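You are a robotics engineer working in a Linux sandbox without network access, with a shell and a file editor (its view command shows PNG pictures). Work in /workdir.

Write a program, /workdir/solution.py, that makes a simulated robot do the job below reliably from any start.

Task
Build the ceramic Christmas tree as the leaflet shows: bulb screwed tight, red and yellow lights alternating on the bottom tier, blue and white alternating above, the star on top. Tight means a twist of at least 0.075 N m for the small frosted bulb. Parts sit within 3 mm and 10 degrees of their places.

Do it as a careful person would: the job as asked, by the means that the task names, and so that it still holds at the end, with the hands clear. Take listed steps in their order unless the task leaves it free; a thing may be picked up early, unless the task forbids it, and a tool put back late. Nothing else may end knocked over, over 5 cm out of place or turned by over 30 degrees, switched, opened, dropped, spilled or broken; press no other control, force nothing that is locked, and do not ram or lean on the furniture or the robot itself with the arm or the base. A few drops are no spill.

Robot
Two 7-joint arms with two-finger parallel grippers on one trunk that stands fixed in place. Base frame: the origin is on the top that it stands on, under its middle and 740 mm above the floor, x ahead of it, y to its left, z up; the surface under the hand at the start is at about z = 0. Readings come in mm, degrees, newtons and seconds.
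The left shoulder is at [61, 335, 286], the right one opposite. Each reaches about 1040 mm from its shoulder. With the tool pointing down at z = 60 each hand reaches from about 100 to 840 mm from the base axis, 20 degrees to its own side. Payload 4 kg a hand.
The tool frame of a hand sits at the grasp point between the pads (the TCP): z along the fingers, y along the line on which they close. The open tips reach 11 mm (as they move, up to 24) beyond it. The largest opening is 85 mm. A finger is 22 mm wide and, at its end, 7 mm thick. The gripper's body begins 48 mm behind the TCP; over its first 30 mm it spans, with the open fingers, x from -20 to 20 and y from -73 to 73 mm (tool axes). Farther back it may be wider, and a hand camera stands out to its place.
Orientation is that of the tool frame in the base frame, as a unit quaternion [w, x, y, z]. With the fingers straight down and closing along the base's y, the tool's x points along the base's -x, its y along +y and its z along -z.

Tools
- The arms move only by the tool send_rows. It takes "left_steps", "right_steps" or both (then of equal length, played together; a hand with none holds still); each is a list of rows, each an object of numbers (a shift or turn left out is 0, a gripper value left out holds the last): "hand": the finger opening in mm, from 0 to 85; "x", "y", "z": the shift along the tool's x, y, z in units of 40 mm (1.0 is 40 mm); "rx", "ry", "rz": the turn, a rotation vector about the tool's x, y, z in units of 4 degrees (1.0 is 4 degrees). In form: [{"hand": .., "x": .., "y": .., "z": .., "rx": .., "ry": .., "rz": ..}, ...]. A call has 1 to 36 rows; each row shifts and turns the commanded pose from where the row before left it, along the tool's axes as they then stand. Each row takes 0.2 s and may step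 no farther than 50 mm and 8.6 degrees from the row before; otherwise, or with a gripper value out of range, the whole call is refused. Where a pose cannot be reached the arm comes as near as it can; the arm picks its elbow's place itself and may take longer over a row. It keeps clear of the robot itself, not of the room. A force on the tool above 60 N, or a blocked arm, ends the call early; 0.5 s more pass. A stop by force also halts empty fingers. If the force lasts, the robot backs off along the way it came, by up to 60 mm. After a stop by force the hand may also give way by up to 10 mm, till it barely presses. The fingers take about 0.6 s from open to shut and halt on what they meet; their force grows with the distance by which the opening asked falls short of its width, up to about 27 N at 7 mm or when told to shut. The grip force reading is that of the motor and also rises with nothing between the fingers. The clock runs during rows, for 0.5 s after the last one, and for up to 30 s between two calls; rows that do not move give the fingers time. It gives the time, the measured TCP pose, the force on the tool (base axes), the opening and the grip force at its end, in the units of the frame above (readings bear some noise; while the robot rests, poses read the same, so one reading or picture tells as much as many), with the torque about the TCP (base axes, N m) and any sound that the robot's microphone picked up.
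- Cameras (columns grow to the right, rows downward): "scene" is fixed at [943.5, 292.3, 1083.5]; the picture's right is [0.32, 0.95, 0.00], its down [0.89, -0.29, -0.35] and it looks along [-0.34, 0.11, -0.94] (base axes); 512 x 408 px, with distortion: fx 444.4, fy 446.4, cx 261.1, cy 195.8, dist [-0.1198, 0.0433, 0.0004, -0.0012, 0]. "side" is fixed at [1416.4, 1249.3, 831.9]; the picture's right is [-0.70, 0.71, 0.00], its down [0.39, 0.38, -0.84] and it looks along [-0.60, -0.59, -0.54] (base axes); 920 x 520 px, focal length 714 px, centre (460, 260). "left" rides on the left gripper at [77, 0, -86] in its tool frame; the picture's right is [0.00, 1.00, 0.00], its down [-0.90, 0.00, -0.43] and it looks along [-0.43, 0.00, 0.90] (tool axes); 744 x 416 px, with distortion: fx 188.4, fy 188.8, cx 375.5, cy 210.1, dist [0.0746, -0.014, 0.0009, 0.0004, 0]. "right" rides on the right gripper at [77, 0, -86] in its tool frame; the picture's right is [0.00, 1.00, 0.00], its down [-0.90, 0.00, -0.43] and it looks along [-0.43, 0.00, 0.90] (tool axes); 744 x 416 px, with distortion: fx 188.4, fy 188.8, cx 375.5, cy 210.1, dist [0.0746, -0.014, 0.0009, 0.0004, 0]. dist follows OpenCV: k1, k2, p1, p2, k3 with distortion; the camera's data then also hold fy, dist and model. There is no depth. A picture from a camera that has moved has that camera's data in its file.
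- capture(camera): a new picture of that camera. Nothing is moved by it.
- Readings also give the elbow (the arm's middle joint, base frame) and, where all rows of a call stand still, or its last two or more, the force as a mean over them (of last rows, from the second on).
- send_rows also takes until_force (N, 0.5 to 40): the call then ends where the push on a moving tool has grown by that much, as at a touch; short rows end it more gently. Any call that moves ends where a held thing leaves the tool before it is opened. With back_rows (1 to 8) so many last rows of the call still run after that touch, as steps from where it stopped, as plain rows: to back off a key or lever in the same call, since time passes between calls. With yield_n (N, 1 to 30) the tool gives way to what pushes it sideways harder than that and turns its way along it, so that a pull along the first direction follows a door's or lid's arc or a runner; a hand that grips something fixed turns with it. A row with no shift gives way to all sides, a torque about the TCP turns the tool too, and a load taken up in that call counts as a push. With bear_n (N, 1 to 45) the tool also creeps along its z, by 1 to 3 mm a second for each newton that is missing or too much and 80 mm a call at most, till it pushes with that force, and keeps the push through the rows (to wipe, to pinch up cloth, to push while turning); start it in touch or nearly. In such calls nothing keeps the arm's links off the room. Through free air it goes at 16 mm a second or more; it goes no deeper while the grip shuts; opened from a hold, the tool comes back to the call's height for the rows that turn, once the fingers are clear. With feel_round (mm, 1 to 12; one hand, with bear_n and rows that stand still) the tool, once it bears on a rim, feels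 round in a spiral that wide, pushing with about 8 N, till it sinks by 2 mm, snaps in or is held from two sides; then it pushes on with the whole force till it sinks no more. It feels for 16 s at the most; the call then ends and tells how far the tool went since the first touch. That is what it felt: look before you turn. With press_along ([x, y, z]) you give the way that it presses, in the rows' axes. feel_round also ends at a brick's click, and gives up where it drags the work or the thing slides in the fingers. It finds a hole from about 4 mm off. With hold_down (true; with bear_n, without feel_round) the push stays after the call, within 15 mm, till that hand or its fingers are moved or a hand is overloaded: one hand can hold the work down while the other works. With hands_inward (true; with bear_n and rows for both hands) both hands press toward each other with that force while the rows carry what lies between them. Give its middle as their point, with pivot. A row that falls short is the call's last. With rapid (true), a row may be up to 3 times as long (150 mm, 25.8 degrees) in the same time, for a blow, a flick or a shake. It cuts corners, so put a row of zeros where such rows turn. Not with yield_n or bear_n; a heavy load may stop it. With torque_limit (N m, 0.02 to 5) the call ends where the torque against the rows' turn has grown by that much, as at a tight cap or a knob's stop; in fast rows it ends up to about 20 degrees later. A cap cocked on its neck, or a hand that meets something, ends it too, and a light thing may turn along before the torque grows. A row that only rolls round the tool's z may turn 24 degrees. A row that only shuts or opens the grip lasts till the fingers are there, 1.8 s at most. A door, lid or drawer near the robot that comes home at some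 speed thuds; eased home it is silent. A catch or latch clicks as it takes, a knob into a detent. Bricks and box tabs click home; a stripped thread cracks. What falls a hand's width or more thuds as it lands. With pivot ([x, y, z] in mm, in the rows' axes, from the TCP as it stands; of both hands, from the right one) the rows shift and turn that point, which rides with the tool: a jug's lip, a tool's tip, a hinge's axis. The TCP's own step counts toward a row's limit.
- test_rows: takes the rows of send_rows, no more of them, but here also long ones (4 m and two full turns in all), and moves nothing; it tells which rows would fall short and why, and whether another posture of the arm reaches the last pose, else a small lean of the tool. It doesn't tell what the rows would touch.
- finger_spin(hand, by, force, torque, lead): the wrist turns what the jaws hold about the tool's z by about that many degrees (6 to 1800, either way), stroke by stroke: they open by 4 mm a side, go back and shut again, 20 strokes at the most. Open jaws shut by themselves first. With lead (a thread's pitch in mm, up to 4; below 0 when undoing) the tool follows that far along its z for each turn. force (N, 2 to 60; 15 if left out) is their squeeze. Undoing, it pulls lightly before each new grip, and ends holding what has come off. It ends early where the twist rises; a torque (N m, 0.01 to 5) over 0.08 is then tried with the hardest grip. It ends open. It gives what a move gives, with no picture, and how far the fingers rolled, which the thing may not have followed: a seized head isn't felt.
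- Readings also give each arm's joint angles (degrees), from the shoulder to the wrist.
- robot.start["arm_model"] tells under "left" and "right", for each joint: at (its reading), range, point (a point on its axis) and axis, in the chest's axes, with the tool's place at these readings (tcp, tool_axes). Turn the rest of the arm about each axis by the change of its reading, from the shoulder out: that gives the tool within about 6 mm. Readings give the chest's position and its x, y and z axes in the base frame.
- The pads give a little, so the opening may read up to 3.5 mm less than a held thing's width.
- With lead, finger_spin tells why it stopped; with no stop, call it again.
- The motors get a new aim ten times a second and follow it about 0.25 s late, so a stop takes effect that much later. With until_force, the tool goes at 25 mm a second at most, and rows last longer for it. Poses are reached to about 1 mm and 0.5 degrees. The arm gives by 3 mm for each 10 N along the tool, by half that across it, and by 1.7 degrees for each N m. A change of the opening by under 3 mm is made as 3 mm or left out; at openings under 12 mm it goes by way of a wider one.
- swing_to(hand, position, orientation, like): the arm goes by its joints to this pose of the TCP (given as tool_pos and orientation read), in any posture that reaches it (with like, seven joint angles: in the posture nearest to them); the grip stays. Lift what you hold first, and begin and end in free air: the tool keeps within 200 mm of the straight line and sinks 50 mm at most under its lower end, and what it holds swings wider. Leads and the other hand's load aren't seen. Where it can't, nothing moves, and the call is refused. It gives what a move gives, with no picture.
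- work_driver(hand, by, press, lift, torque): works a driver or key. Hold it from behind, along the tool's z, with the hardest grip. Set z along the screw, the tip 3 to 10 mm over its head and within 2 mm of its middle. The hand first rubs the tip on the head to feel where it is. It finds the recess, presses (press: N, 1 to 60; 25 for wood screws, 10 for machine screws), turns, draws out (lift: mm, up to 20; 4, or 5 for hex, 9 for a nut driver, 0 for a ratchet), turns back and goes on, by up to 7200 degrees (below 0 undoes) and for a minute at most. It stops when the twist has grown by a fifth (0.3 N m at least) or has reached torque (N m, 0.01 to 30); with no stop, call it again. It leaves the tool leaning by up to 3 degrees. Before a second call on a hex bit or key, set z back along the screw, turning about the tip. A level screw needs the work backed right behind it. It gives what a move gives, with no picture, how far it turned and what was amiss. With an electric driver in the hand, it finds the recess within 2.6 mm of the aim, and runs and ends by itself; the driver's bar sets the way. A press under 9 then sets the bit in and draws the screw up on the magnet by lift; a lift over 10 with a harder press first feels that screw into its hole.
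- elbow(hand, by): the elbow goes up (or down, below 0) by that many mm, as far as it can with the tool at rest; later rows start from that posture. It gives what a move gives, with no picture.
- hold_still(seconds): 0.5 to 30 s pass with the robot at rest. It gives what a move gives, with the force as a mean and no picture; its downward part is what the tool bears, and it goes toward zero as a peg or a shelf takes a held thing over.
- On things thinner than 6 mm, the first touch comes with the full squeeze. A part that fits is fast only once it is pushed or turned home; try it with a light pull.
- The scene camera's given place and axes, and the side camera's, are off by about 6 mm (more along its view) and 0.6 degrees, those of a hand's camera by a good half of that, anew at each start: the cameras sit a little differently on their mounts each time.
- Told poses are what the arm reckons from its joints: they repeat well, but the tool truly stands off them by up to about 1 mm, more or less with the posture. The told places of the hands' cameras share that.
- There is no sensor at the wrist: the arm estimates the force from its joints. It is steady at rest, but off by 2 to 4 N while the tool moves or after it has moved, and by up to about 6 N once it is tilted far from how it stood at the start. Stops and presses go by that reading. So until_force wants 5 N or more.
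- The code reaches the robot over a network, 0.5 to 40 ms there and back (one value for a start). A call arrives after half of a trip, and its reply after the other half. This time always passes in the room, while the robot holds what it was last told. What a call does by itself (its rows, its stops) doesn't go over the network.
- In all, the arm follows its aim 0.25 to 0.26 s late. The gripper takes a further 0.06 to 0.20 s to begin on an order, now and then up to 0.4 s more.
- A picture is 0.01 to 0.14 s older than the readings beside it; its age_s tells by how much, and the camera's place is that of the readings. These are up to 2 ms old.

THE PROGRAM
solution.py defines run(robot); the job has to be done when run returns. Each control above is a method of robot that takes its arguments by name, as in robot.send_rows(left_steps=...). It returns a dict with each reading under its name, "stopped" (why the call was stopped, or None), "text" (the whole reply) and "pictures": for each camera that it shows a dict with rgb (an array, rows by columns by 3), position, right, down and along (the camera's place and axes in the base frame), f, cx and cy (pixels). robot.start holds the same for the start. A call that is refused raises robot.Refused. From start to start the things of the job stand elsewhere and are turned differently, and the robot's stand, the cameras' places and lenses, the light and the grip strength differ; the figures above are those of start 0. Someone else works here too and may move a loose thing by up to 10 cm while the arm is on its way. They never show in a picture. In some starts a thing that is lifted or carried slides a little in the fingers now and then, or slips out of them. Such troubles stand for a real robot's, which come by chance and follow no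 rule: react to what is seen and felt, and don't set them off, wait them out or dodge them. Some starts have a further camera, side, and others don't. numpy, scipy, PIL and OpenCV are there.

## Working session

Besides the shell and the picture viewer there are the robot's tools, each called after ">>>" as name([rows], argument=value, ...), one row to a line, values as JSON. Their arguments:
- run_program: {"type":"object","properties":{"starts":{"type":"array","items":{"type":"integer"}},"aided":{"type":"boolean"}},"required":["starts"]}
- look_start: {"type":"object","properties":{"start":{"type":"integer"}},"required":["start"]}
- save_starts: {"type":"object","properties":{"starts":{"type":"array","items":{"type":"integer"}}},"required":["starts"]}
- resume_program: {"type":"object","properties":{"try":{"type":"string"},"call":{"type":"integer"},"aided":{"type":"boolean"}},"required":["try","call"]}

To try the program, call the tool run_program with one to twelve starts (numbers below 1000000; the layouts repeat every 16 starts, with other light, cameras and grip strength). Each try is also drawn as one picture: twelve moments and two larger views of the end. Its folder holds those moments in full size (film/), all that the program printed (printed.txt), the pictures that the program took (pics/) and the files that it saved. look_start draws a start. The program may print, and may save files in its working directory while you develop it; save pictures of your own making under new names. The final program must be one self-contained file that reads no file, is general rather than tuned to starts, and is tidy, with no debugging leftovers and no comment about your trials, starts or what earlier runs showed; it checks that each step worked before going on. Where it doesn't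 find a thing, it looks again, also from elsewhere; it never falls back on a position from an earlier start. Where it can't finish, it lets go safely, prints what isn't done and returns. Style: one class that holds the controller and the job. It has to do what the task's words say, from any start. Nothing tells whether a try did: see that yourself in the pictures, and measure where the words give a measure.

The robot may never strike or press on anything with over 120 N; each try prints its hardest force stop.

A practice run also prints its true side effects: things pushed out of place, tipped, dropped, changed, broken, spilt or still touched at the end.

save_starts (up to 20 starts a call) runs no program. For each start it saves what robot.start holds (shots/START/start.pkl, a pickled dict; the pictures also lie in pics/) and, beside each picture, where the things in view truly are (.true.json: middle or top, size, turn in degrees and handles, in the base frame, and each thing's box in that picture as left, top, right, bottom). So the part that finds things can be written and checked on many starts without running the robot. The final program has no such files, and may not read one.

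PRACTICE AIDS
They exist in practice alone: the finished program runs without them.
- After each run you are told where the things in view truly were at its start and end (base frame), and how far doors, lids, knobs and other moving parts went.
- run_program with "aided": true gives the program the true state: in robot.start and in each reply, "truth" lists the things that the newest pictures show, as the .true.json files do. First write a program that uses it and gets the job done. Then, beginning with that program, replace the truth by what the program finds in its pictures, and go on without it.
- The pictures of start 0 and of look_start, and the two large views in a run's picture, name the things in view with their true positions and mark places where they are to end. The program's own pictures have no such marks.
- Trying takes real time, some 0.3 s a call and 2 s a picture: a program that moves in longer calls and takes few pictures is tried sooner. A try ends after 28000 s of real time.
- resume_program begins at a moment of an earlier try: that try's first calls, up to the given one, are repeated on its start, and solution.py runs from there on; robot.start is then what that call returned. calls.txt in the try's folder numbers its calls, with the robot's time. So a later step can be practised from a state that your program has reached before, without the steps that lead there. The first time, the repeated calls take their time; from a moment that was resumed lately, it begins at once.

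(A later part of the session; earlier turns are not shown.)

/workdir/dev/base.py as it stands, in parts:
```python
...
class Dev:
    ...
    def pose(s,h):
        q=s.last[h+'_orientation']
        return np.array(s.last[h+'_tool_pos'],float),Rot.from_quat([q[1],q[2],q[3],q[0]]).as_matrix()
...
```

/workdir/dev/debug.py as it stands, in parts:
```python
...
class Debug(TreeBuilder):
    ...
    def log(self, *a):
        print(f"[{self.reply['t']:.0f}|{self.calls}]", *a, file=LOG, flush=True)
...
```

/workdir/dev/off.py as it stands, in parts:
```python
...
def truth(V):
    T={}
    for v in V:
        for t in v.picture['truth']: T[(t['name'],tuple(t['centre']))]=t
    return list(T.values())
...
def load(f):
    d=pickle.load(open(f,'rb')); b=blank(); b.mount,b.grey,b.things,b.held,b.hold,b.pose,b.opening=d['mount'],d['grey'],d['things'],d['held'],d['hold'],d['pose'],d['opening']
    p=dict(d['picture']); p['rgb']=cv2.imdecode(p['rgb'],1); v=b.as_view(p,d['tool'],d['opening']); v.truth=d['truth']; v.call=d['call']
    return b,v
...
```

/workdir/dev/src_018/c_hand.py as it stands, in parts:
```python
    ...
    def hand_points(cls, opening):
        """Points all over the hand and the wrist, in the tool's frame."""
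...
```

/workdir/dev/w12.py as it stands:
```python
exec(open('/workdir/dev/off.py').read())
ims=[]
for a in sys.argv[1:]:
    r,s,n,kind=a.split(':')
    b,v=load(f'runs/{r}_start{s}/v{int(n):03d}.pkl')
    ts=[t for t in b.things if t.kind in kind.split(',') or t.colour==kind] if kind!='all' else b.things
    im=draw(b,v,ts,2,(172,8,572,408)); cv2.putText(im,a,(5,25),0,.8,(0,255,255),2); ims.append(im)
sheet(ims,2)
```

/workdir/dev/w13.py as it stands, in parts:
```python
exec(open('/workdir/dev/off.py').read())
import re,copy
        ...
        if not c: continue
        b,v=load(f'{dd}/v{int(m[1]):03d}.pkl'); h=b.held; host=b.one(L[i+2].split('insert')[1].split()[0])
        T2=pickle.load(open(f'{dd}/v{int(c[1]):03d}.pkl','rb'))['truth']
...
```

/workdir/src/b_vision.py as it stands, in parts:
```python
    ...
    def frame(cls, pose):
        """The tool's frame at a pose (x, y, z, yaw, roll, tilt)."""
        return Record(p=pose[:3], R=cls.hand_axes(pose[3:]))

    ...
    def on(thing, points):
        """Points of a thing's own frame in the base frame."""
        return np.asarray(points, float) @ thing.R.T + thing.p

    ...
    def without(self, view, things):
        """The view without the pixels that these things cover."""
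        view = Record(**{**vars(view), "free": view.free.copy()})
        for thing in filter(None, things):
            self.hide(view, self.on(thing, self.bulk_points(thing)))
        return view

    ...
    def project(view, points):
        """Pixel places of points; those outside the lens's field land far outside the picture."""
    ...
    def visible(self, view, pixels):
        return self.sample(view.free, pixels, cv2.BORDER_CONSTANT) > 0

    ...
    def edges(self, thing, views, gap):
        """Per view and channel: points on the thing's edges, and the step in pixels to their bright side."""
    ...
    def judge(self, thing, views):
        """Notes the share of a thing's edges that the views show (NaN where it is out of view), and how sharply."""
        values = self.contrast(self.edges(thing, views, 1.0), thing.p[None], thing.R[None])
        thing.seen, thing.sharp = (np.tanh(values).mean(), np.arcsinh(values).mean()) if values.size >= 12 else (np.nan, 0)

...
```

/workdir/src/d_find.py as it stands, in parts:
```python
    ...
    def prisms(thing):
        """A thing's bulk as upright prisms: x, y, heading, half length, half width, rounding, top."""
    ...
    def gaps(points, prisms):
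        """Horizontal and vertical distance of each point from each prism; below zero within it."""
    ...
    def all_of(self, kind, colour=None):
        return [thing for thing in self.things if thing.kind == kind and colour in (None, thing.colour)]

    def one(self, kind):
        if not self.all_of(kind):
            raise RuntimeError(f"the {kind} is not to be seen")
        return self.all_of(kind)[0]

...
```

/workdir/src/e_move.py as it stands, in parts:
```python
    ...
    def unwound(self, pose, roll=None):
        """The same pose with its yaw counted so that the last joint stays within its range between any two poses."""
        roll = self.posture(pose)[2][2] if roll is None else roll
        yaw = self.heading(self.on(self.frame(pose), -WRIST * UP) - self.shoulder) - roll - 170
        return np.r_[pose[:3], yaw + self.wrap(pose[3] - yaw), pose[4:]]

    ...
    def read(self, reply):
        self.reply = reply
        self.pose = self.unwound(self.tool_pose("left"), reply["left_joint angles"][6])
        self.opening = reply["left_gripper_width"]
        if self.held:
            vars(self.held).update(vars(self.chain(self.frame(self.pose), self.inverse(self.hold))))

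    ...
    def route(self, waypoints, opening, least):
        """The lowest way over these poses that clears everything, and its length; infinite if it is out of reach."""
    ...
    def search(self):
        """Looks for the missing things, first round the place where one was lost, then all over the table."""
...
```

View /workdir/v/a.png

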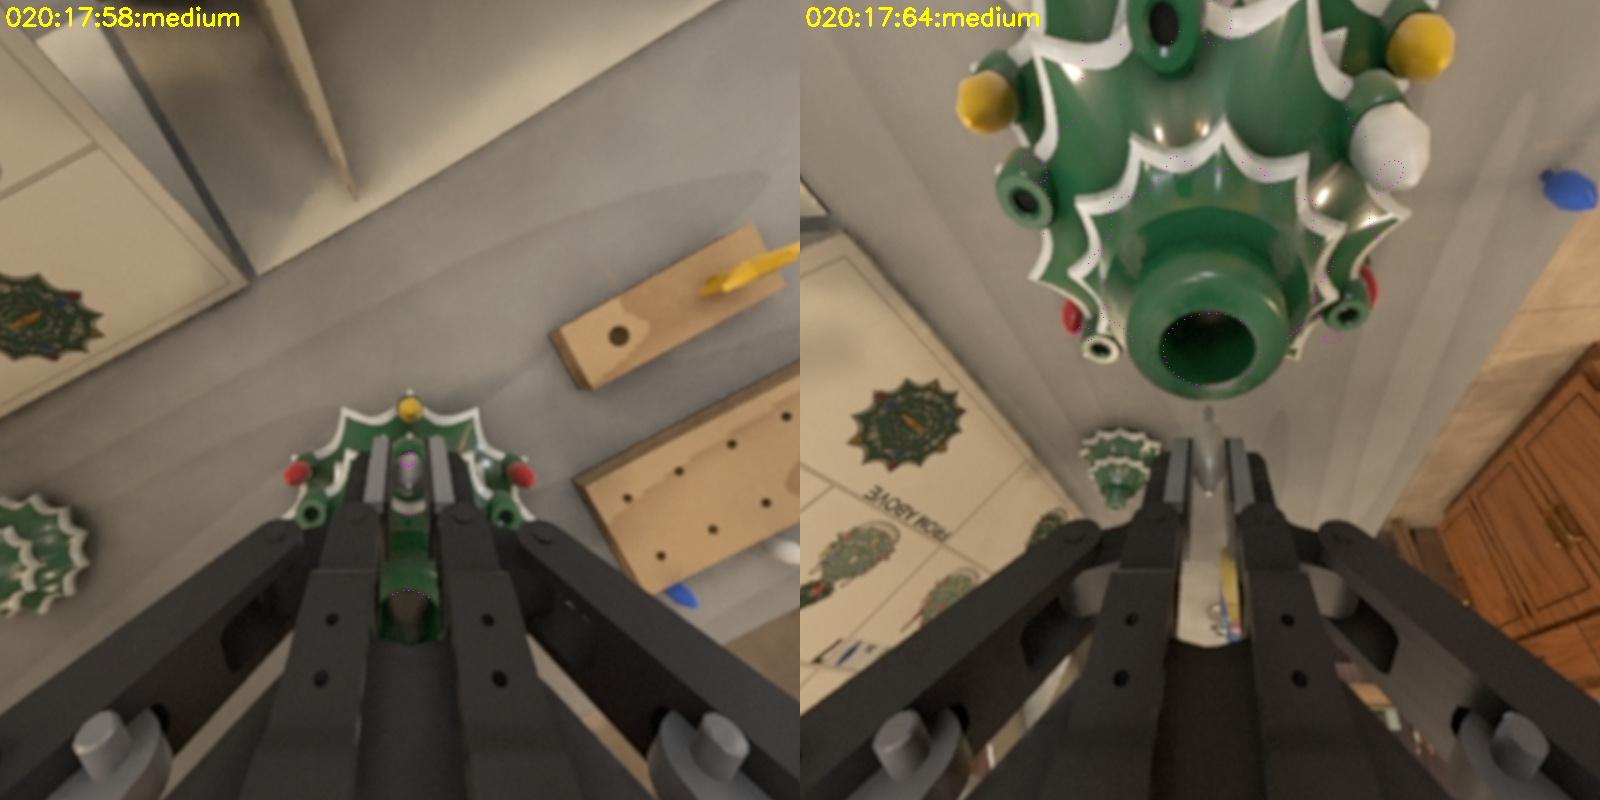

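```bash
cd /workdir; export OMP_NUM_THREADS=1; cat > dev/w15.py <<'E'
exec(open('/workdir/dev/off.py').read())
import re
rows=[]
for f in sorted(glob.glob('runs/019_*/log.txt')+glob.glob('runs/020_*/log.txt')):
    L=open(f).read().split('\n')
    for i,l in enumerate(L):
        m=re.search(r'v(\d+) refit (large|medium|top|base) seen ([\d.na-]+)/([\d.-]+) d \[(.*?)\] \[(.*?)\]',l)
        if m and 'held' in L[i-1] and f'v{m[1]} ' in L[i-1]:
            b,v=load(f.replace('log.txt',f'v{int(m[1]):03d}.pkl'))
            t=b.one(m[2]); w=b.without(v,[b.held]+b.load(t)[1:])
            n=sum(len(p) for _,_,p,_ in b.edges(t,[w],1))
            d=np.array(m[5].split(),float); r=np.array(m[6].split(),float)
            rows.append((n,f[5:-8],m[1],m[2],b.held.kind,float(m[3]),float(m[4]),d,r[2]))
rows.sort(key=lambda r:r[0])
print(len(rows))
for r in rows:
    if r[0]<60 or abs(r[8])>1.5 or np.hypot(*r[7][:2])>2.2 or not r[5]>.7: print(*r)
print(np.percentile([r[0] for r in rows],[5,10,25,50,75]))
E
python3 dev/w15.py
```

```text
392
8 019_start31 33 large peg nan 0.0 [ 0.   0.  -0.1] -0.0
15 020_start19 42 large peg nan 0.0 [-0.   0.   0.3] 0.0
16 019_start4 55 large peg 0.8 1.6 [ 1.2 -0.7  0.6] -0.4
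16 020_start28 58 medium peg 0.95 1.8 [-0.8  0.6  0.8] -0.1
17 020_start20 51 large peg 1.0 2.2 [-0.   0.   0.2] 0.0
19 019_start10 37 large peg 0.83 1.9 [-0.7  1.   0.9] 0.4
19 019_start16 52 medium peg 0.62 1.0 [-1.1  1.8  1.2] -2.9
21 019_start10 33 large peg 0.5 1.3 [0. 0. 0.] 0.0
21 020_start31 36 large peg 0.75 1.3 [ 0.7 -1.1  0.7] -0.5
22 019_start18 65 medium peg 0.78 1.3 [ 2.5  1.9 -0.1] -0.5
22 019_start22 36 large peg 0.85 1.7 [-1.2 -1.   0.7] 0.9
22 020_start24 73 medium peg 0.99 2.1 [ 0.4 -0.6 -0.4] -1.1
22 020_start4 73 medium peg 0.92 1.8 [0.3 1.3 1.2] 1.2
23 019_start4 74 medium peg 0.97 1.9 [ 0.7  1.  -0. ] 1.2
23 020_start31 64 medium peg 0.93 1.6 [ 2.  -1.2 -0.3] 4.0
24 019_start27 73 medium peg 0.94 1.9 [ 1.3 -0.6  1. ] 2.0
24 020_start4 61 medium peg 0.92 1.6 [1.2 0.2 0.7] 1.7
25 019_start18 56 medium peg 0.54 0.9 [-2.2  0.7 -0.4] -2.1
25 019_start4 65 medium peg 0.99 2.0 [-0.5  0.7  0. ] 0.5
25 020_start17 58 medium peg 0.63 1.1 [ 1.1  0.1 -1. ] -6.6
25 020_start24 55 medium peg 0.71 1.1 [-0.6 -0.1 -0.4] -7.8
25 020_start28 49 medium peg 0.99 1.9 [ 1.1  1.  -0.5] 0.5
25 020_start29 49 medium peg 0.73 1.0 [ 2.2 -1.1  0.7] -4.2
25 020_start30 61 medium peg 0.96 1.7 [0.  0.2 1. ] 1.3
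26 019_start1 58 medium peg 0.74 1.4 [ 1.8 -1.2  1.2] 0.0
26 019_start10 72 medium peg 0.72 1.3 [-1.3 -1.2  1.2] 0.9
26 019_start21 61 medium peg 0.93 1.7 [ 1.3 -2.5 -0.4] 4.8
26 019_start22 64 medium peg 0.89 1.9 [ 1.5  0.9 -0.2] -1.8
26 019_start31 52 medium peg 0.8 1.1 [-2.  -1.2  0.4] 1.4
26 020_start19 58 medium peg 0.93 1.5 [1.4 0.2 0.1] 1.6
26 020_start19 61 medium peg 0.76 1.4 [-0.5 -0.9  0.1] -3.2
26 020_start20 70 medium peg 0.96 1.7 [-0.3  0.2 -0.5] -0.6
27 019_start16 64 medium peg 0.99 1.9 [-1.5 -0.1 -0.4] -1.2
27 019_start9 48 large peg 0.96 2.2 [0.6 0.8 0.4] -0.3
27 020_start24 67 medium peg 0.9 1.4 [ 0.7 -0.3  0.7] -0.0
28 019_start22 58 medium peg 0.91 1.7 [-0.4  2.1  1.2] 0.9
28 019_start27 64 medium peg 0.86 1.7 [-1.3  1.6 -0.1] -0.2
28 019_start7 67 medium peg 0.92 1.6 [1.7 0.7 1.2] 2.4
28 019_start9 58 medium peg 0.84 1.5 [-0.6 -0.6 -0.2] -2.6
28 020_start26 64 medium peg 0.7 1.3 [ 0.1 -0.7  1.2] 1.2
28 020_start29 61 medium peg 0.89 1.5 [-2.4  1.1 -0.2] -4.8
29 019_start13 59 medium peg 0.38 0.6 [0. 0. 0.] 0.0
29 019_start16 33 large peg 1.0 2.7 [-0.   0.4  0.4] 0.4
29 019_start16 55 medium peg 0.98 2.0 [ 1.3 -2.4 -0.9] 3.1
29 019_start9 67 medium peg 0.88 1.5 [0.5 1.3 0.9] -1.8
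29 020_start13 61 medium peg 0.99 1.8 [-2.   0.8 -0.8] -3.3
30 019_start1 70 medium peg 0.92 1.8 [ 0.7 -1.5  0.5] -2.7
30 019_start21 58 medium peg 0.89 1.5 [-2.   0.3  0.7] -3.1
30 019_start22 39 large peg 1.0 2.7 [ 1.9  0.8 -0.7] -1.0
30 020_start13 58 medium peg 0.25 0.5 [0. 0. 0.] 0.0
30 020_start24 39 large peg 1.0 2.4 [-0.   0.6  0.2] 0.2
30 020_start28 33 large peg 1.0 2.4 [-1.1  0.6 -0.4] -0.3
31 019_start10 30 large peg 1.0 2.5 [ 0.5 -0.1  0.4] 0.4
31 019_start18 30 large peg 0.99 2.2 [-0.1 -0.3  0.4] 0.5
31 019_start18 36 large peg 0.99 2.1 [ 0.   0.1 -0. ] 0.1
31 019_start4 52 large peg 1.0 2.4 [-0.3 -0.   0.1] -0.1
31 020_start17 36 large peg 1.0 2.4 [ 0.3 -0.3  0.3] -0.2
31 020_start28 27 large peg 1.0 2.4 [0.4 0.1 0.1] -0.2
31 020_start4 48 large peg 0.97 2.0 [0.2 0.1 0.4] -0.6
32 020_start24 42 large peg 1.0 2.5 [ 0.4 -0.6 -0.3] -0.2
32 020_start4 39 large peg 0.96 2.2 [0.  0.5 0. ] -0.0
33 019_start1 36 large peg 1.0 2.5 [ 0.2 -0.1  0.1] -0.1
33 019_start27 70 medium peg 0.83 1.7 [ 0.5  0.  -1.1] -0.3
33 020_start19 70 medium peg 0.89 1.5 [-0.6  0.6  0.6] 0.0
33 020_start23 74 medium peg 0.89 1.7 [-2.3  0.9  0.9] -2.9
34 019_start18 53 medium peg 0.91 1.6 [ 0.4 -0.9  0.3] 0.8
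34 020_start24 70 medium peg 0.94 1.9 [-0.3  1.1 -0. ] -0.2
34 020_start26 33 large peg 0.71 1.4 [-0.   1.1  0.4] 1.2
34 020_start28 55 medium peg 0.96 1.7 [ 0.   0.2 -0.4] -0.4
35 020_start24 52 medium peg 0.78 1.7 [-0.2 -0.1  0.1] -0.5
35 020_start28 46 medium peg 0.97 1.9 [-0.2 -0.8  0.5] 1.1
35 020_start4 58 medium peg 0.82 1.7 [ 0.3 -0.  -0.4] 0.2
36 019_start10 63 medium peg 0.92 2.0 [ 1.4 -0.9  0. ] 0.7
36 020_start4 70 medium peg 0.93 1.9 [0.7 1.2 0.3] 0.7
37 020_start17 55 medium peg 0.92 1.8 [ 0.5 -0.1  0.9] -0.3
38 019_start1 48 large peg 0.99 2.4 [-0.9  0.1  0.2] 0.3
38 019_start10 46 large peg 0.91 2.0 [-0.8 -1.  -0.1] 1.0
38 019_start13 46 large peg 0.97 2.1 [1.7 0.9 0.4] -0.1
38 019_start18 62 medium peg 0.82 1.3 [-0.8 -1.4  0.3] 1.6
38 020_start20 48 large peg 0.98 2.0 [ 0.1 -0.3 -0.3] 0.4
38 020_start4 67 medium peg 0.84 1.6 [-0.  -0.5 -1. ] -0.3
39 019_start10 69 medium peg 0.94 2.1 [ 0.6  0.5 -1. ] 0.3
39 019_start16 61 medium peg 0.94 2.0 [0.4 0.4 0.8] -0.1
39 019_start31 42 large peg 0.89 1.8 [-0.2 -1.5  0.1] 1.2
40 019_start1 64 medium peg 0.9 1.9 [-0.2 -1.1  0.4] 0.5
40 019_start9 55 medium peg 0.63 1.3 [0.9 1.  1. ] 1.7
40 020_start31 61 medium peg 0.75 1.2 [-2.9  0.6  0.1] -3.5
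41 019_start1 45 large peg 1.0 2.5 [ 0.4 -0.  -0.2] -0.2
41 019_start27 61 medium peg 0.94 2.1 [ 0.4 -0.6  0.5] 0.8
41 020_start13 36 large peg 0.95 2.2 [-0.6 -0.6 -0.4] 0.2
41 020_start30 39 large peg 1.0 2.3 [ 0.3  0.7 -0.8] 0.2
41 020_start31 55 medium peg 0.82 1.3 [ 1.2 -0.7 -0.3] 2.7
42 019_start13 43 large peg 0.96 2.1 [-0.2 -0.7  0.2] 1.0
42 019_start22 55 medium peg 0.81 1.7 [-0.1 -0.7 -0.2] -0.0
43 019_start1 55 medium peg 0.9 2.0 [-0.4  0.8 -0.8] -0.8
43 019_start21 42 large peg 0.96 2.0 [-0.1 -0.3 -0.1] 0.6
43 019_start27 36 large peg 1.0 2.6 [0.3 0.1 0.2] -0.3
43 020_start13 49 medium peg 0.95 2.0 [0.5 0.2 0.7] 0.5
43 020_start29 36 large peg 0.94 1.9 [1.  0.2 0.6] 1.3
44 019_start22 61 medium peg 0.92 2.0 [ 0.2 -1.  -0.3] -1.4
44 019_start4 71 medium peg 0.68 1.6 [-0.5  0.6 -0.2] 1.5
44 020_start13 64 medium peg 0.86 1.8 [ 1.9 -1.3 -1.3] 1.9
44 020_start29 39 large peg 0.94 1.9 [-0.6  0.2 -0.6] -1.1
44 020_start30 58 medium peg 0.75 1.6 [ 0.9 -0.8 -0.7] -0.2
44 020_start31 52 medium peg 0.83 1.3 [-0.5  1.8  0.4] -1.9
45 019_start4 62 medium peg 0.88 1.9 [0.  0.  0.1] 0.1
45 019_start7 39 large peg 1.0 2.4 [ 0.2  0.1 -1. ] -0.1
45 020_start20 64 medium peg 0.82 1.6 [-0.5  0.6  0.4] -0.9
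45 020_start26 42 large peg 0.96 2.1 [ 0.4 -0.5 -0.7] -0.0
47 019_start22 67 medium peg 0.94 2.1 [-1.   0.6 -1.4] 2.1
47 019_start7 64 medium peg 0.83 1.7 [ 0.6 -0.5 -0.2] -0.5
47 020_start23 71 medium peg 0.88 1.9 [ 0.5  0.  -0.2] -0.2
47 020_start4 42 large peg 1.0 2.4 [ 0.1 -0.3  0.1] -0.2
48 019_start10 60 medium peg 0.95 2.2 [-1.   0.2  0.2] -0.4
48 019_start9 64 medium peg 0.92 2.0 [-0.1  0.9 -0.6] 0.6
48 019_start9 70 medium peg 0.67 1.4 [-0.2 -2.1 -1.4] 0.9
49 020_start20 67 medium peg 0.83 1.5 [-0.1 -0.7  0.2] 0.5
49 020_start23 46 large peg 1.0 2.4 [ 0.2 -0.1 -0.5] 0.4
51 020_start29 64 medium peg 0.81 1.6 [ 3.  -1.1  0.3] 3.4
52 020_start23 62 medium peg 0.87 1.8 [ 0.4  0.2 -0.4] -0.4
53 019_start1 67 medium peg 0.83 2.0 [-0.7  1.5 -0.5] -0.7
53 019_start7 55 medium peg 0.94 1.9 [0.1 0.3 0.8] -0.1
53 020_start23 68 medium peg 0.67 1.5 [-0.3 -1.1 -0.9] -0.3
54 019_start21 49 medium peg 0.53 1.0 [ 0.  -0.7 -0.8] -0.1
54 019_start21 52 medium peg 0.86 1.6 [-0.6  1.5  1.6] -0.7
54 019_start21 55 medium peg 0.8 1.5 [-0.2 -0.4 -1. ] 1.2
54 020_start17 42 large peg 0.94 2.4 [ 0.7  0.4 -0.4] 0.9
55 020_start20 42 large peg 0.98 2.3 [0.2 0.3 0.4] -0.1
55 020_start29 58 medium peg 0.89 1.6 [-2.1  1.4  0.1] 2.2
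55 020_start30 52 medium peg 0.95 2.1 [1.1 0.4 0.7] 1.1
56 020_start19 33 large peg 0.95 2.1 [-0.1 -0.2  0.2] -0.5
56 020_start20 39 large peg 0.82 1.8 [ 0.2 -0.6 -0.4] -0.1
57 019_start10 43 large peg 0.91 2.4 [-0.2  0.3  0.5] -0.2
57 019_start21 36 large peg 0.78 1.8 [-2.1  0.2  0.1] -1.3
57 019_start9 36 large peg 0.94 2.2 [ 0.2 -0.1  0.6] -0.5
57 020_start26 55 medium peg 0.87 1.8 [0.6 0.  0.5] 0.1
58 019_start31 36 large peg 0.82 2.1 [ 0.4  0.2 -0.1] 0.3
58 019_start7 61 medium peg 0.69 1.6 [-0.4 -0.8 -0.9] -0.2
58 020_start30 30 large peg 0.99 2.4 [0.8 0.7 0.2] 1.1
59 019_start18 39 large peg 0.98 2.2 [-0.3 -0.2 -0.3] 0.0
59 020_start17 45 large peg 0.96 2.3 [-0.5  0.1 -0. ] -0.3
59 020_start28 36 large peg 0.91 2.3 [ 0.3  0.3 -0.2] 0.7
61 020_start26 58 medium peg 0.61 1.3 [-0.8  0.   0.2] -0.0
90 020_start19 48 large peg 0.7 1.6 [ 0.5  1.2 -1.2] 0.0
105 020_start19 36 large peg 0.68 1.6 [-0.   0.1  0.1] 0.4
121 020_start24 64 medium peg 0.69 1.8 [ 1.2  0.3 -0.2] 8.7
125 020_start30 49 medium peg 0.68 1.6 [-1.3 -1.8  0.3] -0.2
138 020_start29 67 medium peg 0.69 1.6 [-0.4 -0.3 -0.6] 1.3
141 020_start20 73 medium peg 0.66 1.6 [ 0.7 -1.2  0.4] 1.1
167 019_start18 68 medium peg 0.72 1.6 [-1.4 -0.7 -0.1] -1.9
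167 020_start24 23 base large 1.0 3.0 [-2.2 -0.1 -0.3] 0.0
169 019_start21 64 medium peg 0.65 1.4 [1.  2.1 0.3] -3.9
172 020_start23 77 medium peg 0.64 1.6 [ 1.9 -1.7  0.6] 3.5
177 019_start7 70 medium peg 0.76 1.8 [-1.9 -1.   0. ] -2.4
179 020_start31 19 base bulb 0.96 2.7 [-4.4 -2.4  0.1] 0.0
181 019_start10 75 medium peg 0.69 1.8 [ 0.9  1.4 -0.3] -2.0
184 019_start4 77 medium peg 0.71 1.7 [-0.8 -0.4 -0. ] -1.6
202 019_start18 59 medium peg 0.75 1.6 [ 2.5 -1.1  0.2] -2.0
225 020_start30 73 medium peg 0.67 1.7 [-1.6 -1.3 -0. ] -1.9
229 019_start21 39 large peg 0.95 2.1 [ 2.4 -0.4  0.1] 1.9
242 019_start16 67 medium peg 0.68 1.9 [ 1.6 -0.5 -0.4] 0.4
250 020_start31 67 medium peg 0.65 1.5 [0.2 1.  0.3] -1.1
256 020_start17 64 medium peg 0.73 1.8 [-1.   0.6  0.4] 10.1
283 020_start4 64 medium peg 0.71 1.7 [-1.5 -0.7  0.1] -2.0
291 020_start31 58 medium peg 0.76 1.7 [-0.3 -1.8  0.1] -1.6
291 020_start4 76 medium top 1.0 2.4 [ 0.6 -1.5 -1. ] -1.9
295 019_start16 58 medium peg 0.69 1.8 [ 0.5  0.2 -0.5] -0.8
[ 25.   28.   43.  141.5 250. ]
```

```bash
cd /workdir; export OMP_NUM_THREADS=1; python3 dev/w12.py 020:20:79:block,star 020:20:81:block,star; grep -h "elbow" runs/019_*/log.txt runs/020_*/log.txt | head -30; python3 - <<'E'
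import pickle
exec(open('/workdir/dev/off.py').read())
for n in (2,78,79,81):
    b,v=load(f'runs/020_start20/v{n:03d}.pkl')
    print(n,[(t['name'],t['centre'],t.get('turn')) for t in v.truth if 'peg' not in t['name']])
print(v.truth[0])
E
```

```text
[589|334]     elbow 438.0 445.0 [708. 846. 154.  30.   0.  24.]
[120|62]     elbow 426.0 443.9 [ 702.  191.   81. -271.   -0.  -50.]
[394|203]     elbow 438.0 443.1 [ 685.  570.   71. -259.    0.   40.]
[401|210]     elbow 413.0 421.1 [700. 495.  78. -89.  -0. -58.]
[410|217]     elbow 420.1 424.9 [700. 495.  73. -90.  -0. -58.]
[115|80]     elbow 422.0 428.0 [496. 563.  45. -32.  -0. -50.]
[128|83]     elbow 329.0 440.0 [704. 439.  81. -89.   0. -50.]
[480|288]     elbow 413.0 420.0 [700. 495.  78. -89.   0. -58.]
[491|292]     elbow 415.1 416.0 [701. 466.  78. -90.   0. -58.]
[499|299]     elbow 387.1 392.2 [702. 466.  42. -90.  -0. -58.]
[431|242]     elbow 374.1 452.0 [671. 524.  82. -90.  -0. -58.]
2 [('white tree base', [550.0, 445.0, 23.0], None), ('large tree tier', [498.0, 63.0, 31.0], None), ('medium tree tier', [561.0, 250.0, 29.0], None), ('pointed tree top', [429.0, 262.0, 31.0], None)]
78 [('white tree base', [550.0, 444.0, 23.0], None), ('large tree tier', [550.0, 444.0, 63.0], None), ('medium tree tier', [550.0, 442.0, 107.0], None), ('pointed tree top', [550.0, 442.0, 152.0], None)]
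79 [('white tree base', [550.0, 444.0, 23.0], None), ('large tree tier', [550.0, 444.0, 63.0], None), ('medium tree tier', [550.0, 442.0, 107.0], None), ('pointed tree top', [550.0, 442.0, 152.0], None)]
81 [('white tree base', [550.0, 444.0, 23.0], None), ('large tree tier', [550.0, 444.0, 63.0], None), ('medium tree tier', [550.0, 442.0, 107.0], None), ('pointed tree top', [550.0, 442.0, 152.0], None)]
{'name': 'white tree base', 'centre': [550.0, 444.0, 23.0], 'size': [114.0, 114.0, 46.0], 'yaw': 83.0, 'tilt': 0, 'foot_top_z': [0.0, 46.0]}
```

View /workdir/v/a.png

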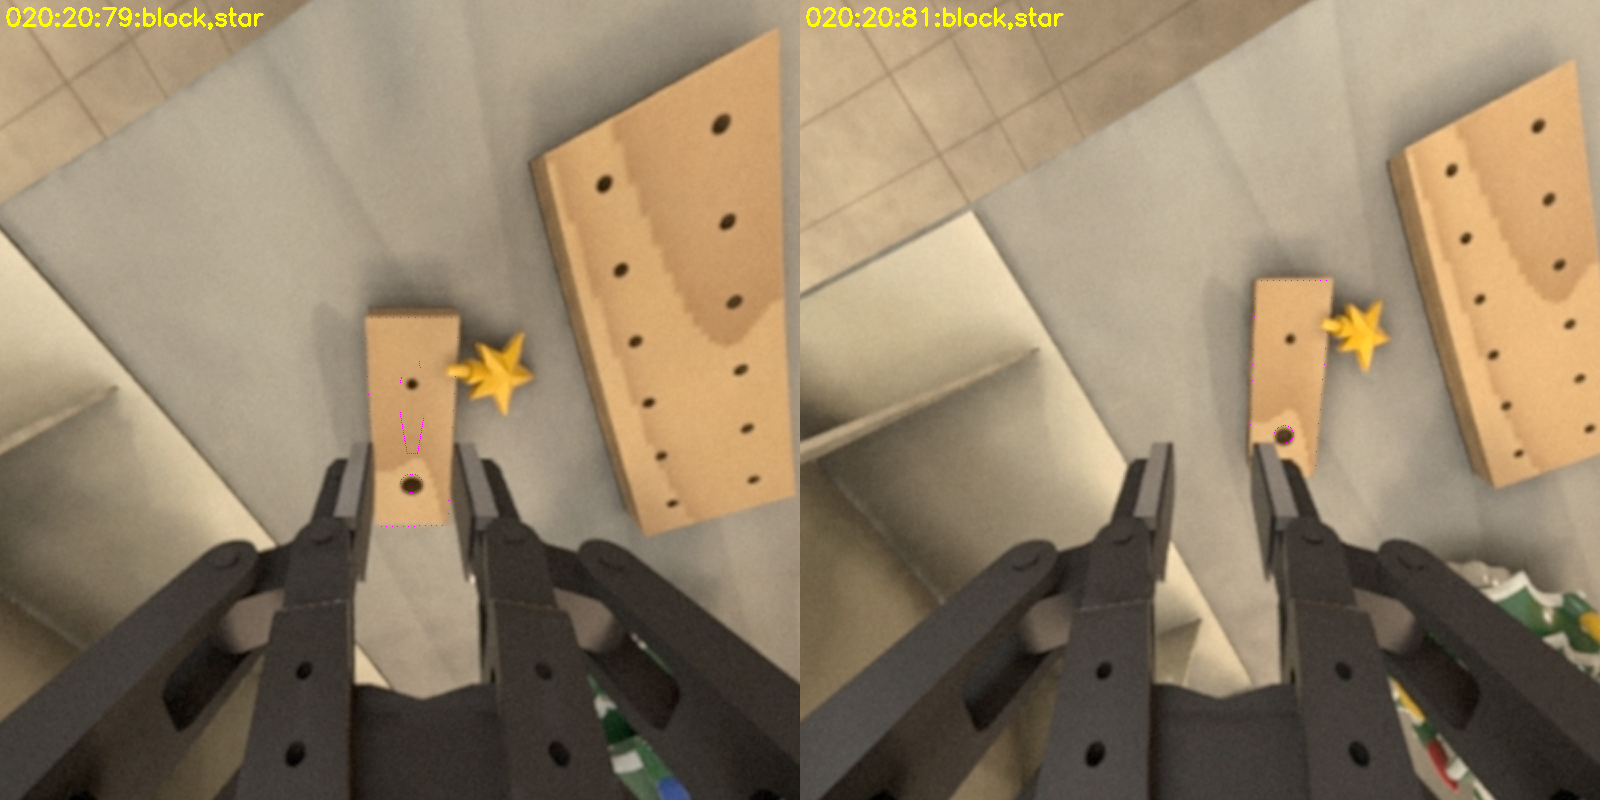

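```bash
cd /workdir; export OMP_NUM_THREADS=1; cat > dev/w16.py <<'E'
exec(open('/workdir/dev/off.py').read())
run,kind=sys.argv[1],sys.argv[2]
ims=[]; ref=None
for f in sorted(glob.glob(f'runs/{run}/v*.pkl'))[int(sys.argv[3]):int(sys.argv[4])]:
    b,v=load(f)
    ts=b.all_of(kind)
    if ts: ref=ts[0]
    if ref is None: continue
    px=b.project(v,b.on(ref,[[0,0,30]]))
    if not (20<px[0,0]<724 and 10<px[0,1]<400) or not b.visible(v,px)[0]: continue
    b.judge(ref,[v]); print(f[-8:-4],v.call,round(float(ref.seen),2),b.pose.round())
E
python3 dev/w16.py 020_start20 star 0 80; grep -n "PICK" runs/020_start20/log.txt | cut -c1-150
```

```text
v011 44 0.92 [ 584.  713.   75. -210.    0.   -8.]
v012 46 0.93 [ 575.  691.   74. -190.   -0.   -8.]
v013 48 0.88 [ 617.  620.   74. -110.    0.   -8.]
v014 51 0.87 [639. 617.  74. -90.  -0.  -8.]
v017 69 -0.04 [490. 570.  70. -30.   0.  -0.]
v018 74 -0.03 [496. 562.  81. -33.   0. -50.]
v021 95 0.04 [ 548.  445.  145. -160.    0.   -0.]
v027 134 0.01 [ 618.  626.   98. -225.    0.    1.]
v032 168 0.11 [ 470.  524.  171. -225.   -0.   -0.]
v035 180 -0.04 [ 414.  592.   96. -180.   -0.   -0.]
v036 187 0.09 [ 487.  479.  104. -210.    0.    0.]
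v037 192 0.05 [ 487.  480.  125. -210.    0.   -1.]
v042 223 -0.03 [ 608.  479.  106. -150.    0.  -14.]
v043 228 -0.01 [ 609.  480.  126. -150.    1.  -14.]
v044 231 -0.02 [ 647.  529.   94. -150.    0.   -0.]
v052 285 0.09 [549. 511. 127. -90.  -0. -24.]
v058 316 -0.07 [506. 469. 154. -29.  -0. -14.]
v059 321 -0.04 [506. 467. 172. -30.  -0. -14.]
v063 343 -0.18 [618. 623. 106. -90.   0. -14.]
v064 351 -0.03 [ 590.  468.  152. -149.   -0.  -14.]
v065 356 -0.09 [ 590.  467.  172. -150.   -0.  -14.]
v070 386 0.09 [547. 490. 153. -89.  -0. -24.]
v071 391 0.08 [548. 488. 174. -90.   0. -24.]
v077 425 -0.05 [ 549.  442.  221. -151.    0.   -1.]
v078 430 -0.04 [ 549.  442.  237. -151.    0.   -0.]
v079 434 -0.02 [ 510.  725.  120. -115.   -0.   -0.]
4:[77|51] PICK bulb [423.7 774.1  11. ] lying pose [438. 743.  28. -65.   0.  -0.] cost 0.4 open 35.6
10:[100|69] PICK bulb [458.7 586.2  11. ] lying pose [497. 562.  26. -32.   0. -50.] cost 1.9 open 35.6
23:[220|101] PICK yellowpeg [630.7 460.7   0. ]  pose [631. 461.  40. 165.   0.  -0.] cost 0.5 open 24.4
30:[241|118] PICK whitepeg [558.6 531.2   0. ]  pose [559. 531.  40. 135.   0.  -0.] cost 0.3 open 24.4
37:[260|134] PICK yellowpeg [449.2 425.3   0. ]  pose [449. 425.  40. 135.   0.  -0.] cost 0.0 open 24.4
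44:[282|151] PICK large [497.2  63.4  -0. ]  pose [497.  63.  68. 130.   0.  -0.] cost 0.0 open 72
52:[318|177] PICK yellowpeg [414. 591.   0.]  pose [414. 591.  40. 180.   0.  -0.] cost 1.5 open 24.4
59:[338|192] PICK yellowpeg [617.8 590.6  10. ]  pose [616. 592.  50. 135.   0. -14.] cost 1.3 open 24.4
66:[360|209] PICK yellowpeg [617.7 662.6  10. ]  pose [617. 665.  50. 120.   0. -14.] cost 1.7 open 24.4
73:[386|228] PICK redpeg [647.7 529.3   0. ]  pose [ 648.  529.   41. -150.    0.   -0.] cost 1.2 open 24.4
80:[408|245] PICK redpeg [702.6 600.4   0. ]  pose [ 700.  600.   40. -165.    0.  -14.] cost 1.3 open 24.4
87:[432|263] PICK redpeg [662.4 809.    0. ]  pose [ 661.  805.   41. -105.    0.  -24.] cost 3.0 open 24.4
94:[461|285] PICK medium [560.3 250.6   0. ]  pose [560. 251.  68. -87.   0.  -0.] cost 0.2 open 58.8
102:[484|303] PICK whitepeg [683.8 548.4   0. ]  pose [684. 546.  40. -75.   0. -14.] cost 2.6 open 24.4
109:[509|321] PICK whitepeg [722.8 506.5   0. ]  pose [721. 508.  40. -30.   0.  14.] cost 3.0 open 24.4
116:[533|339] PICK whitepeg [617.8 626.6  10. ]  pose [618. 624.  50. -90.   0. -14.] cost 2.5 open 24.4
123:[555|356] PICK bluepeg [456.8 515.2   0. ]  pose [455. 517.  40. 135.   0. -14.] cost 2.9 open 24.4
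130:[580|374] PICK bluepeg [740.1 414.8   0. ]  pose [737. 417.  41. 150.  -0. -24.] cost 2.6 open 24.4
137:[605|391] PICK bluepeg [704.2 844.5   0. ]  pose [698. 843.  40.  15.   0.  32.] cost 6.9 open 24.4
144:[637|413] PICK top [428.1 262.4   0. ]  pose [ 428.  262.   70. -149.    0.   -0.] cost 0.0 open 37.6
153:[658|430] PICK star [510.4 724.9  10. ]  pose [ 510.  725.   64. -115.    0.   -0.] cost 0.2 open 27.8
```

```bash
cd /workdir; export OMP_NUM_THREADS=1; python3 dev/w12.py 020:20:14:star,bulb 020:20:15:star,bulb,block 020:20:16:star,bulb,block 020:20:17:star,bulb,block; head -12 runs/020_start20/log.txt | cut -c1-200; sed -n 48,70p runs/020_start20/calls.txt | cut -c1-200
```

```text
[44|41] CALIB True [-2.08, 1.03, 3.62, -0.21, 0.29, 0.07]
[44|41] STOCK 11 missing [] cpu 21 ['large [497.2  63.4  -0. ] 0.74', 'medium [560.3 250.6   0. ] 0.84']
[77|51] CALIB True [-2.52, 0.96, 3.57, -0.22, 0.37, 0.06]
[77|51] PICK bulb [423.7 774.1  11. ] lying pose [438. 743.  28. -65.   0.  -0.] cost 0.4 open 35.6
[84|55]   v15 refit bulb seen 1.00/3.0 d [-0.1 -0.7  0. ] [-0.   0.   1.4] 
[95|64]   v16 held bulb seen 0.95/1.8 d [0.3 0.  0.1] [-0.   0.1  0. ]  w 21.7
[95|64]   insert None [490. 570.  27. -30.   0.  -0.] j [ -16.   45.   20.   97.  -21.   42. -103.]
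[98|66]     poke at [-0.3  0.8 -0.2] False
[100|69]   v17 refit bulb seen 1.00/3.0 d [-1.8 -0.8  0. ] [ 0.   0.  -2.4] 
[100|69] PICK bulb [458.7 586.2  11. ] lying pose [497. 562.  26. -32.   0. -50.] cost 1.9 open 35.6
[106|74]   v18 refit bulb seen 1.00/3.2 d [-1.   0.1  0. ] [0.  0.  0.3] 
[115|80]     elbow 422.0 428.0 [496. 563.  45. -32.  -0. -50.]
48 75.5 s send_rows
49 76.6 s elbow
50 76.6 s capture
51 81.2 s send_rows
52 82.5 s send_rows
53 83.5 s send_rows
54 83.5 s capture
55 84.4 s send_rows
56 87.5 s send_rows
57 88.6 s send_rows
58 90.2 s send_rows
59 91.2 s send_rows
60 92.5 s send_rows
61 93.8 s send_rows
62 94.7 s send_rows
63 94.7 s capture
64 95.9 s send_rows
65 97.6 s send_rows
66 99.0 s send_rows
67 100.3 s send_rows
68 100.3 s capture
69 102.0 s send_rows
70 103.4 s elbow
```

View /workdir/v/a.png

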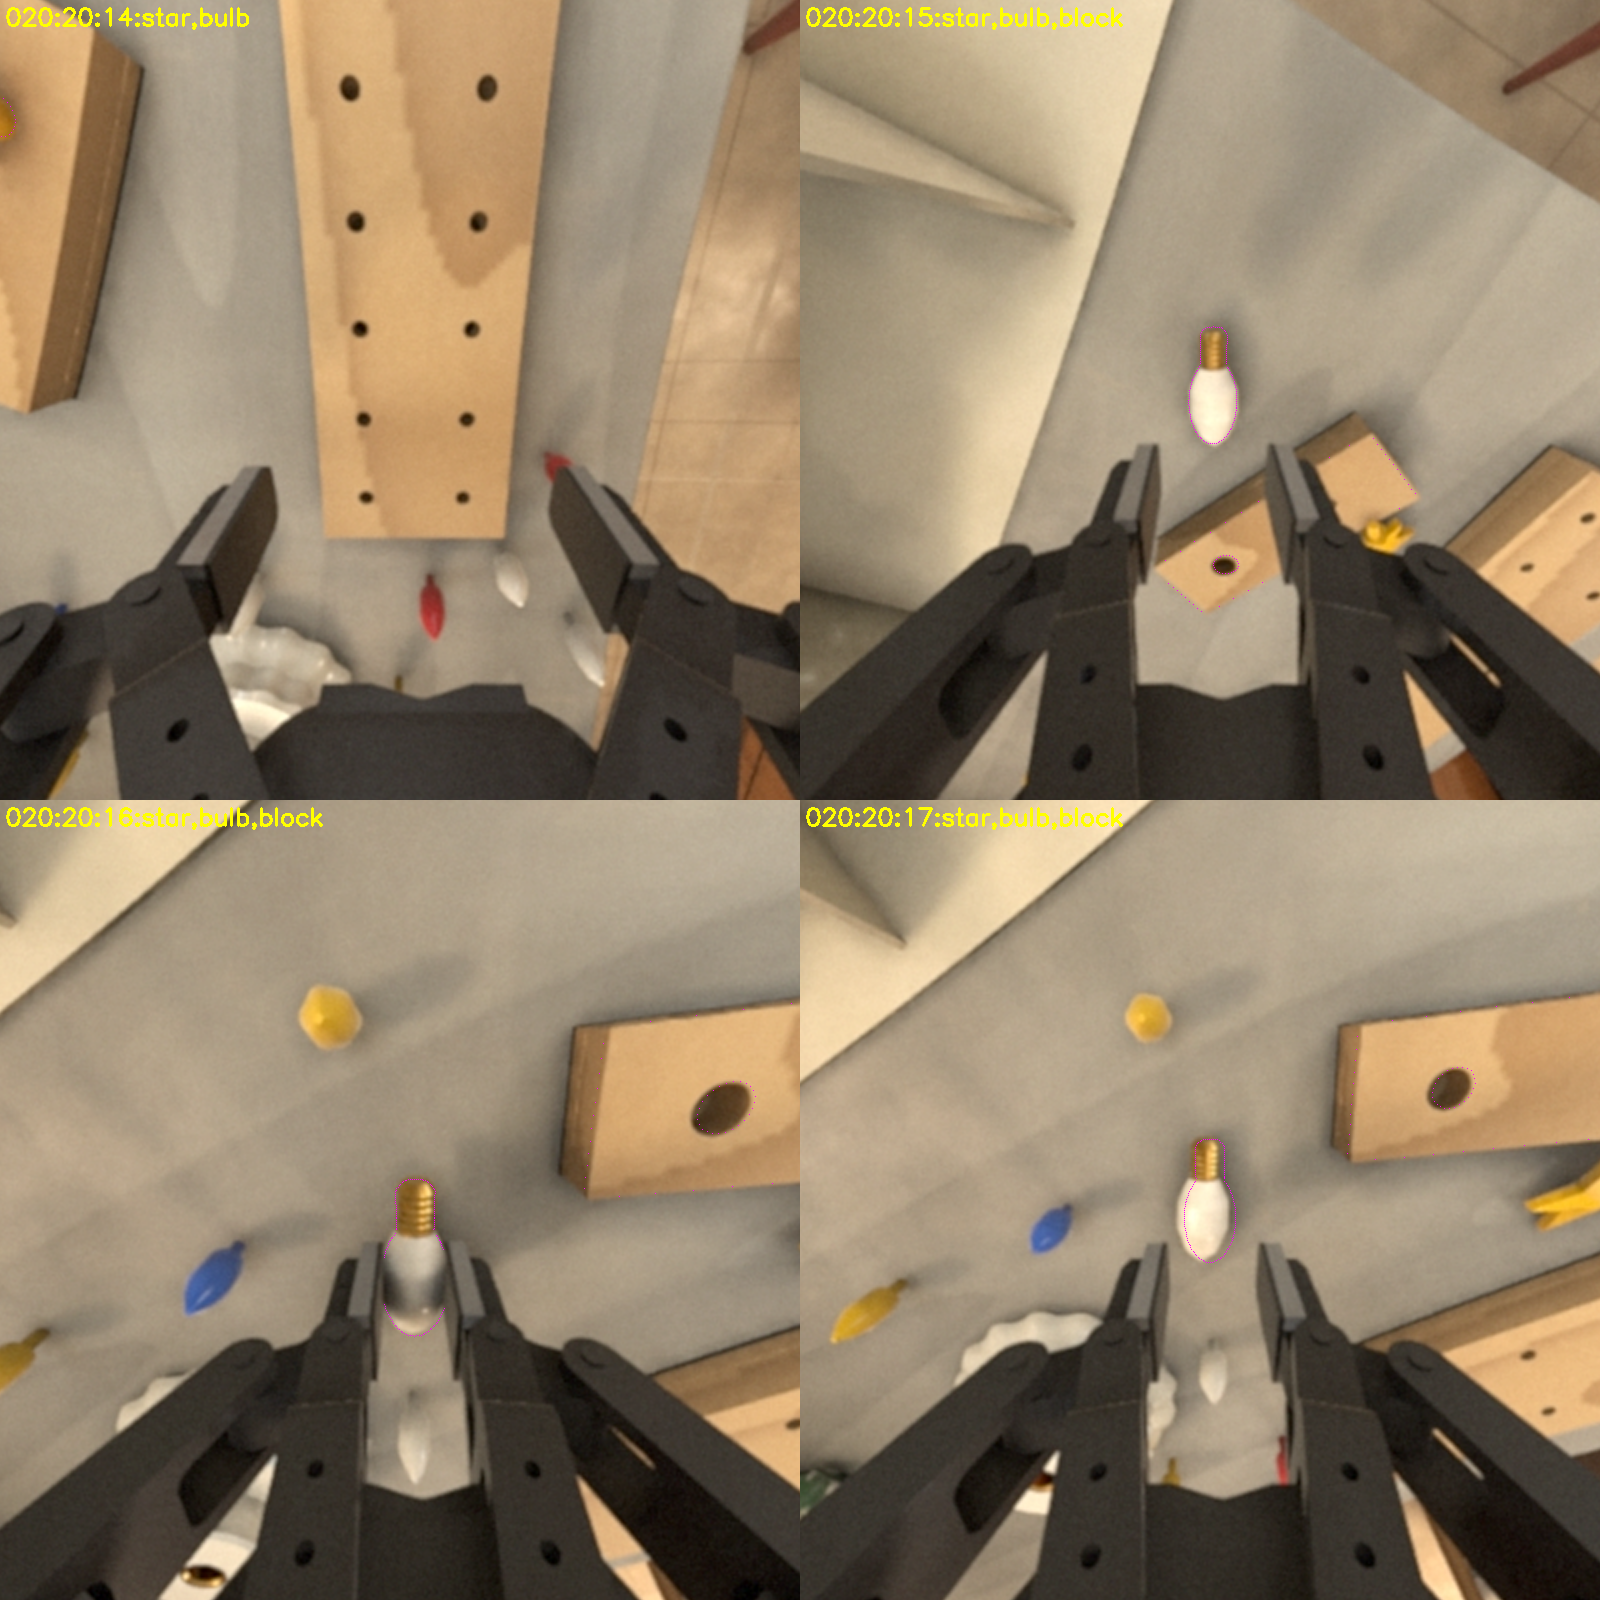

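```bash
cd /workdir; export OMP_NUM_THREADS=1; cat > dev/w17.py <<'E'
exec(open('/workdir/dev/off.py').read())
b,v=load('runs/020_start20/v014.pkl')
b2,v2=load('runs/020_start20/v015.pkl')
b.things=b2.things
goal=b2.pose
l,way=b.route([b.pose,b.unwound(goal)],85,0); print(way)
st=np.array(b.prisms(b.one('star')))
for a,c in zip(way,way[1:]):
    for p in np.linspace(a,c,10):
        be,ab=b.gaps(b.on(b.frame(p),b.hand_points(36)),st); print(p.round(),np.maximum(be,ab).min().round(1))
for f in sorted(glob.glob('runs/020_start23/v*.pkl'))[8:30]:
    b,v=load(f)
    print(f[-8:-4],v.call,b.pose.round(),[(t['centre'],t['tilt']) for t in v.truth if 'yellow peg' in t['name'] and np.hypot(t['centre'][0]-560,t['centre'][1]-735)<40])
E
python3 dev/w17.py; head -50 runs/020_start23/log.txt | grep PICK | cut -c1-150
```

```text
[[638.6  616.7   73.5  -89.9   -0.24  -7.87]
 [538.75 679.75  92.49 -77.16  -0.25  -3.92]
 [438.9  742.8   92.49 -64.42  -0.26   0.03]]
[639. 617.  74. -90.  -0.  -8.] 95.5
[628. 624.  76. -88.  -0.  -7.] 84.0
[616. 631.  78. -87.  -0.  -7.] 73.0
[605. 638.  80. -86.  -0.  -7.] 70.6
[594. 645.  82. -84.  -0.  -6.] 59.6
[583. 652.  84. -83.  -0.  -6.] 50.4
[572. 659.  86. -81.  -0.  -5.] 45.8
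[561. 666.  88. -80.  -0.  -5.] 40.4
[550. 673.  90. -79.  -0.  -4.] 29.6
[539. 680.  92. -77.  -0.  -4.] 18.3
[539. 680.  92. -77.  -0.  -4.] 18.3
[528. 687.  92. -76.  -0.  -3.] 14.0
[517. 694.  92. -74.  -0.  -3.] 13.6
[505. 701.  92. -73.  -0.  -3.] 4.5
[494. 708.  92. -72.  -0.  -2.] -1.7
[483. 715.  92. -70.  -0.  -2.] -2.0
[472. 722.  92. -69.  -0.  -1.] 1.9
[461. 729.  92. -67.  -0.  -1.] 12.5
[450. 736.  92. -66.  -0.  -0.] 25.8
[439. 743.  92. -64.  -0.   0.] 35.1
v008 34 [ 596.  169.  164. -180.   -0.   -8.] [([568.0, 729.0, 18.0], 0)]
v009 38 [ 580.  464.  165. -270.    0.   -8.] [([568.0, 729.0, 18.0], 0)]
v010 42 [ 548.  715.  165. -240.   -0.   -8.] [([568.0, 729.0, 18.0], 0)]
v011 45 [ 583.  713.   75. -210.   -0.   -8.] [([568.0, 729.0, 18.0], 0)]
v012 47 [ 575.  692.   74. -190.    0.   -8.] [([568.0, 729.0, 18.0], 0)]
v013 49 [ 618.  620.   75. -110.   -0.   -8.] [([568.0, 729.0, 18.0], 0)]
v014 52 [639. 617.  74. -90.   0.  -8.] [([568.0, 729.0, 18.0], 0)]
v015 55 [ 539.  831.   81. -161.    0.   -0.] [([546.0, 758.0, 6.0], 90)]
v016 68 [ 699.  451.   39. -270.   -0.    0.] [([546.0, 758.0, 6.0], 90)]
v017 73 [ 700.  450.   69. -270.   -0.    1.] [([546.0, 758.0, 6.0], 90)]
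v018 84 [704. 439.  81. -89.   0. -50.] [([546.0, 758.0, 6.0], 90)]
v019 96 [486. 434. 103. -90.   0.  41.] [([546.0, 758.0, 6.0], 90)]
v020 101 [486. 434. 128. -90.   0.  40.] [([546.0, 758.0, 6.0], 90)]
v021 105 [ 485.  419.  144. -160.    0.    0.] [([546.0, 758.0, 6.0], 90)]
v022 115 [ 606.   90.  122. -283.   -0.    0.] [([546.0, 758.0, 6.0], 90)]
v023 126 [ 515.  525.  171. -286.   -0.   -0.] [([546.0, 758.0, 6.0], 90)]
v024 130 [ 486.  419.  128. -285.   -0.    0.] [([546.0, 758.0, 6.0], 90)]
v025 135 [ 486.  419.  144. -285.    0.    0.] [([546.0, 758.0, 6.0], 90)]
v026 139 [ 638.  480.   96. -285.    0.    0.] [([546.0, 758.0, 6.0], 90)]
v027 148 [ 435.  470.  106. -225.   -0.    0.] [([546.0, 758.0, 6.0], 90)]
v028 153 [ 436.  469.  127. -225.   -0.   -0.] [([546.0, 758.0, 6.0], 90)]
v029 157 [ 566.  729.   96. -180.   -0.  -14.] [([546.0, 758.0, 6.0], 90)]
[79|52] PICK bulb [507.4 820.   11. ] lying pose [ 539.  831.   28. -161.    0.   -0.] cost 3.0 open 35.6
[108|73] PICK bulb [702.9 483.5  11. ] lying pose [704. 439.  26. -89.   0. -50.] cost 0.9 open 35.6
[118|77] PICK bulb [702.9 483.5  11. ] lying pose [704. 439.  26. -89.   0. -50.] cost 2.1 open 35.6
[120|79] PICK bulb [702.9 483.5  11. ] lying pose [704. 439.  26. -89.   0. -50.] cost 4.0 open 35.6
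[124|81] PICK bulb [702.9 483.5  11. ] lying pose [704. 439.  26. -89.   0. -50.] cost 6.0 open 35.6
[241|111] PICK large [606.9  91.    0. ]  pose [607.  91.  68.  78.   0.  -0.] cost 0.1 open 72
[272|135] PICK yellowpeg [638.1 480.6   0. ]  pose [638. 481.  40.  75.   0.  -0.] cost 1.2 open 24.4
[295|153] PICK yellowpeg [566.9 729.4   0. ]  pose [564. 729.  40. 180.   0. -14.] cost 1.6 open 24.4
```

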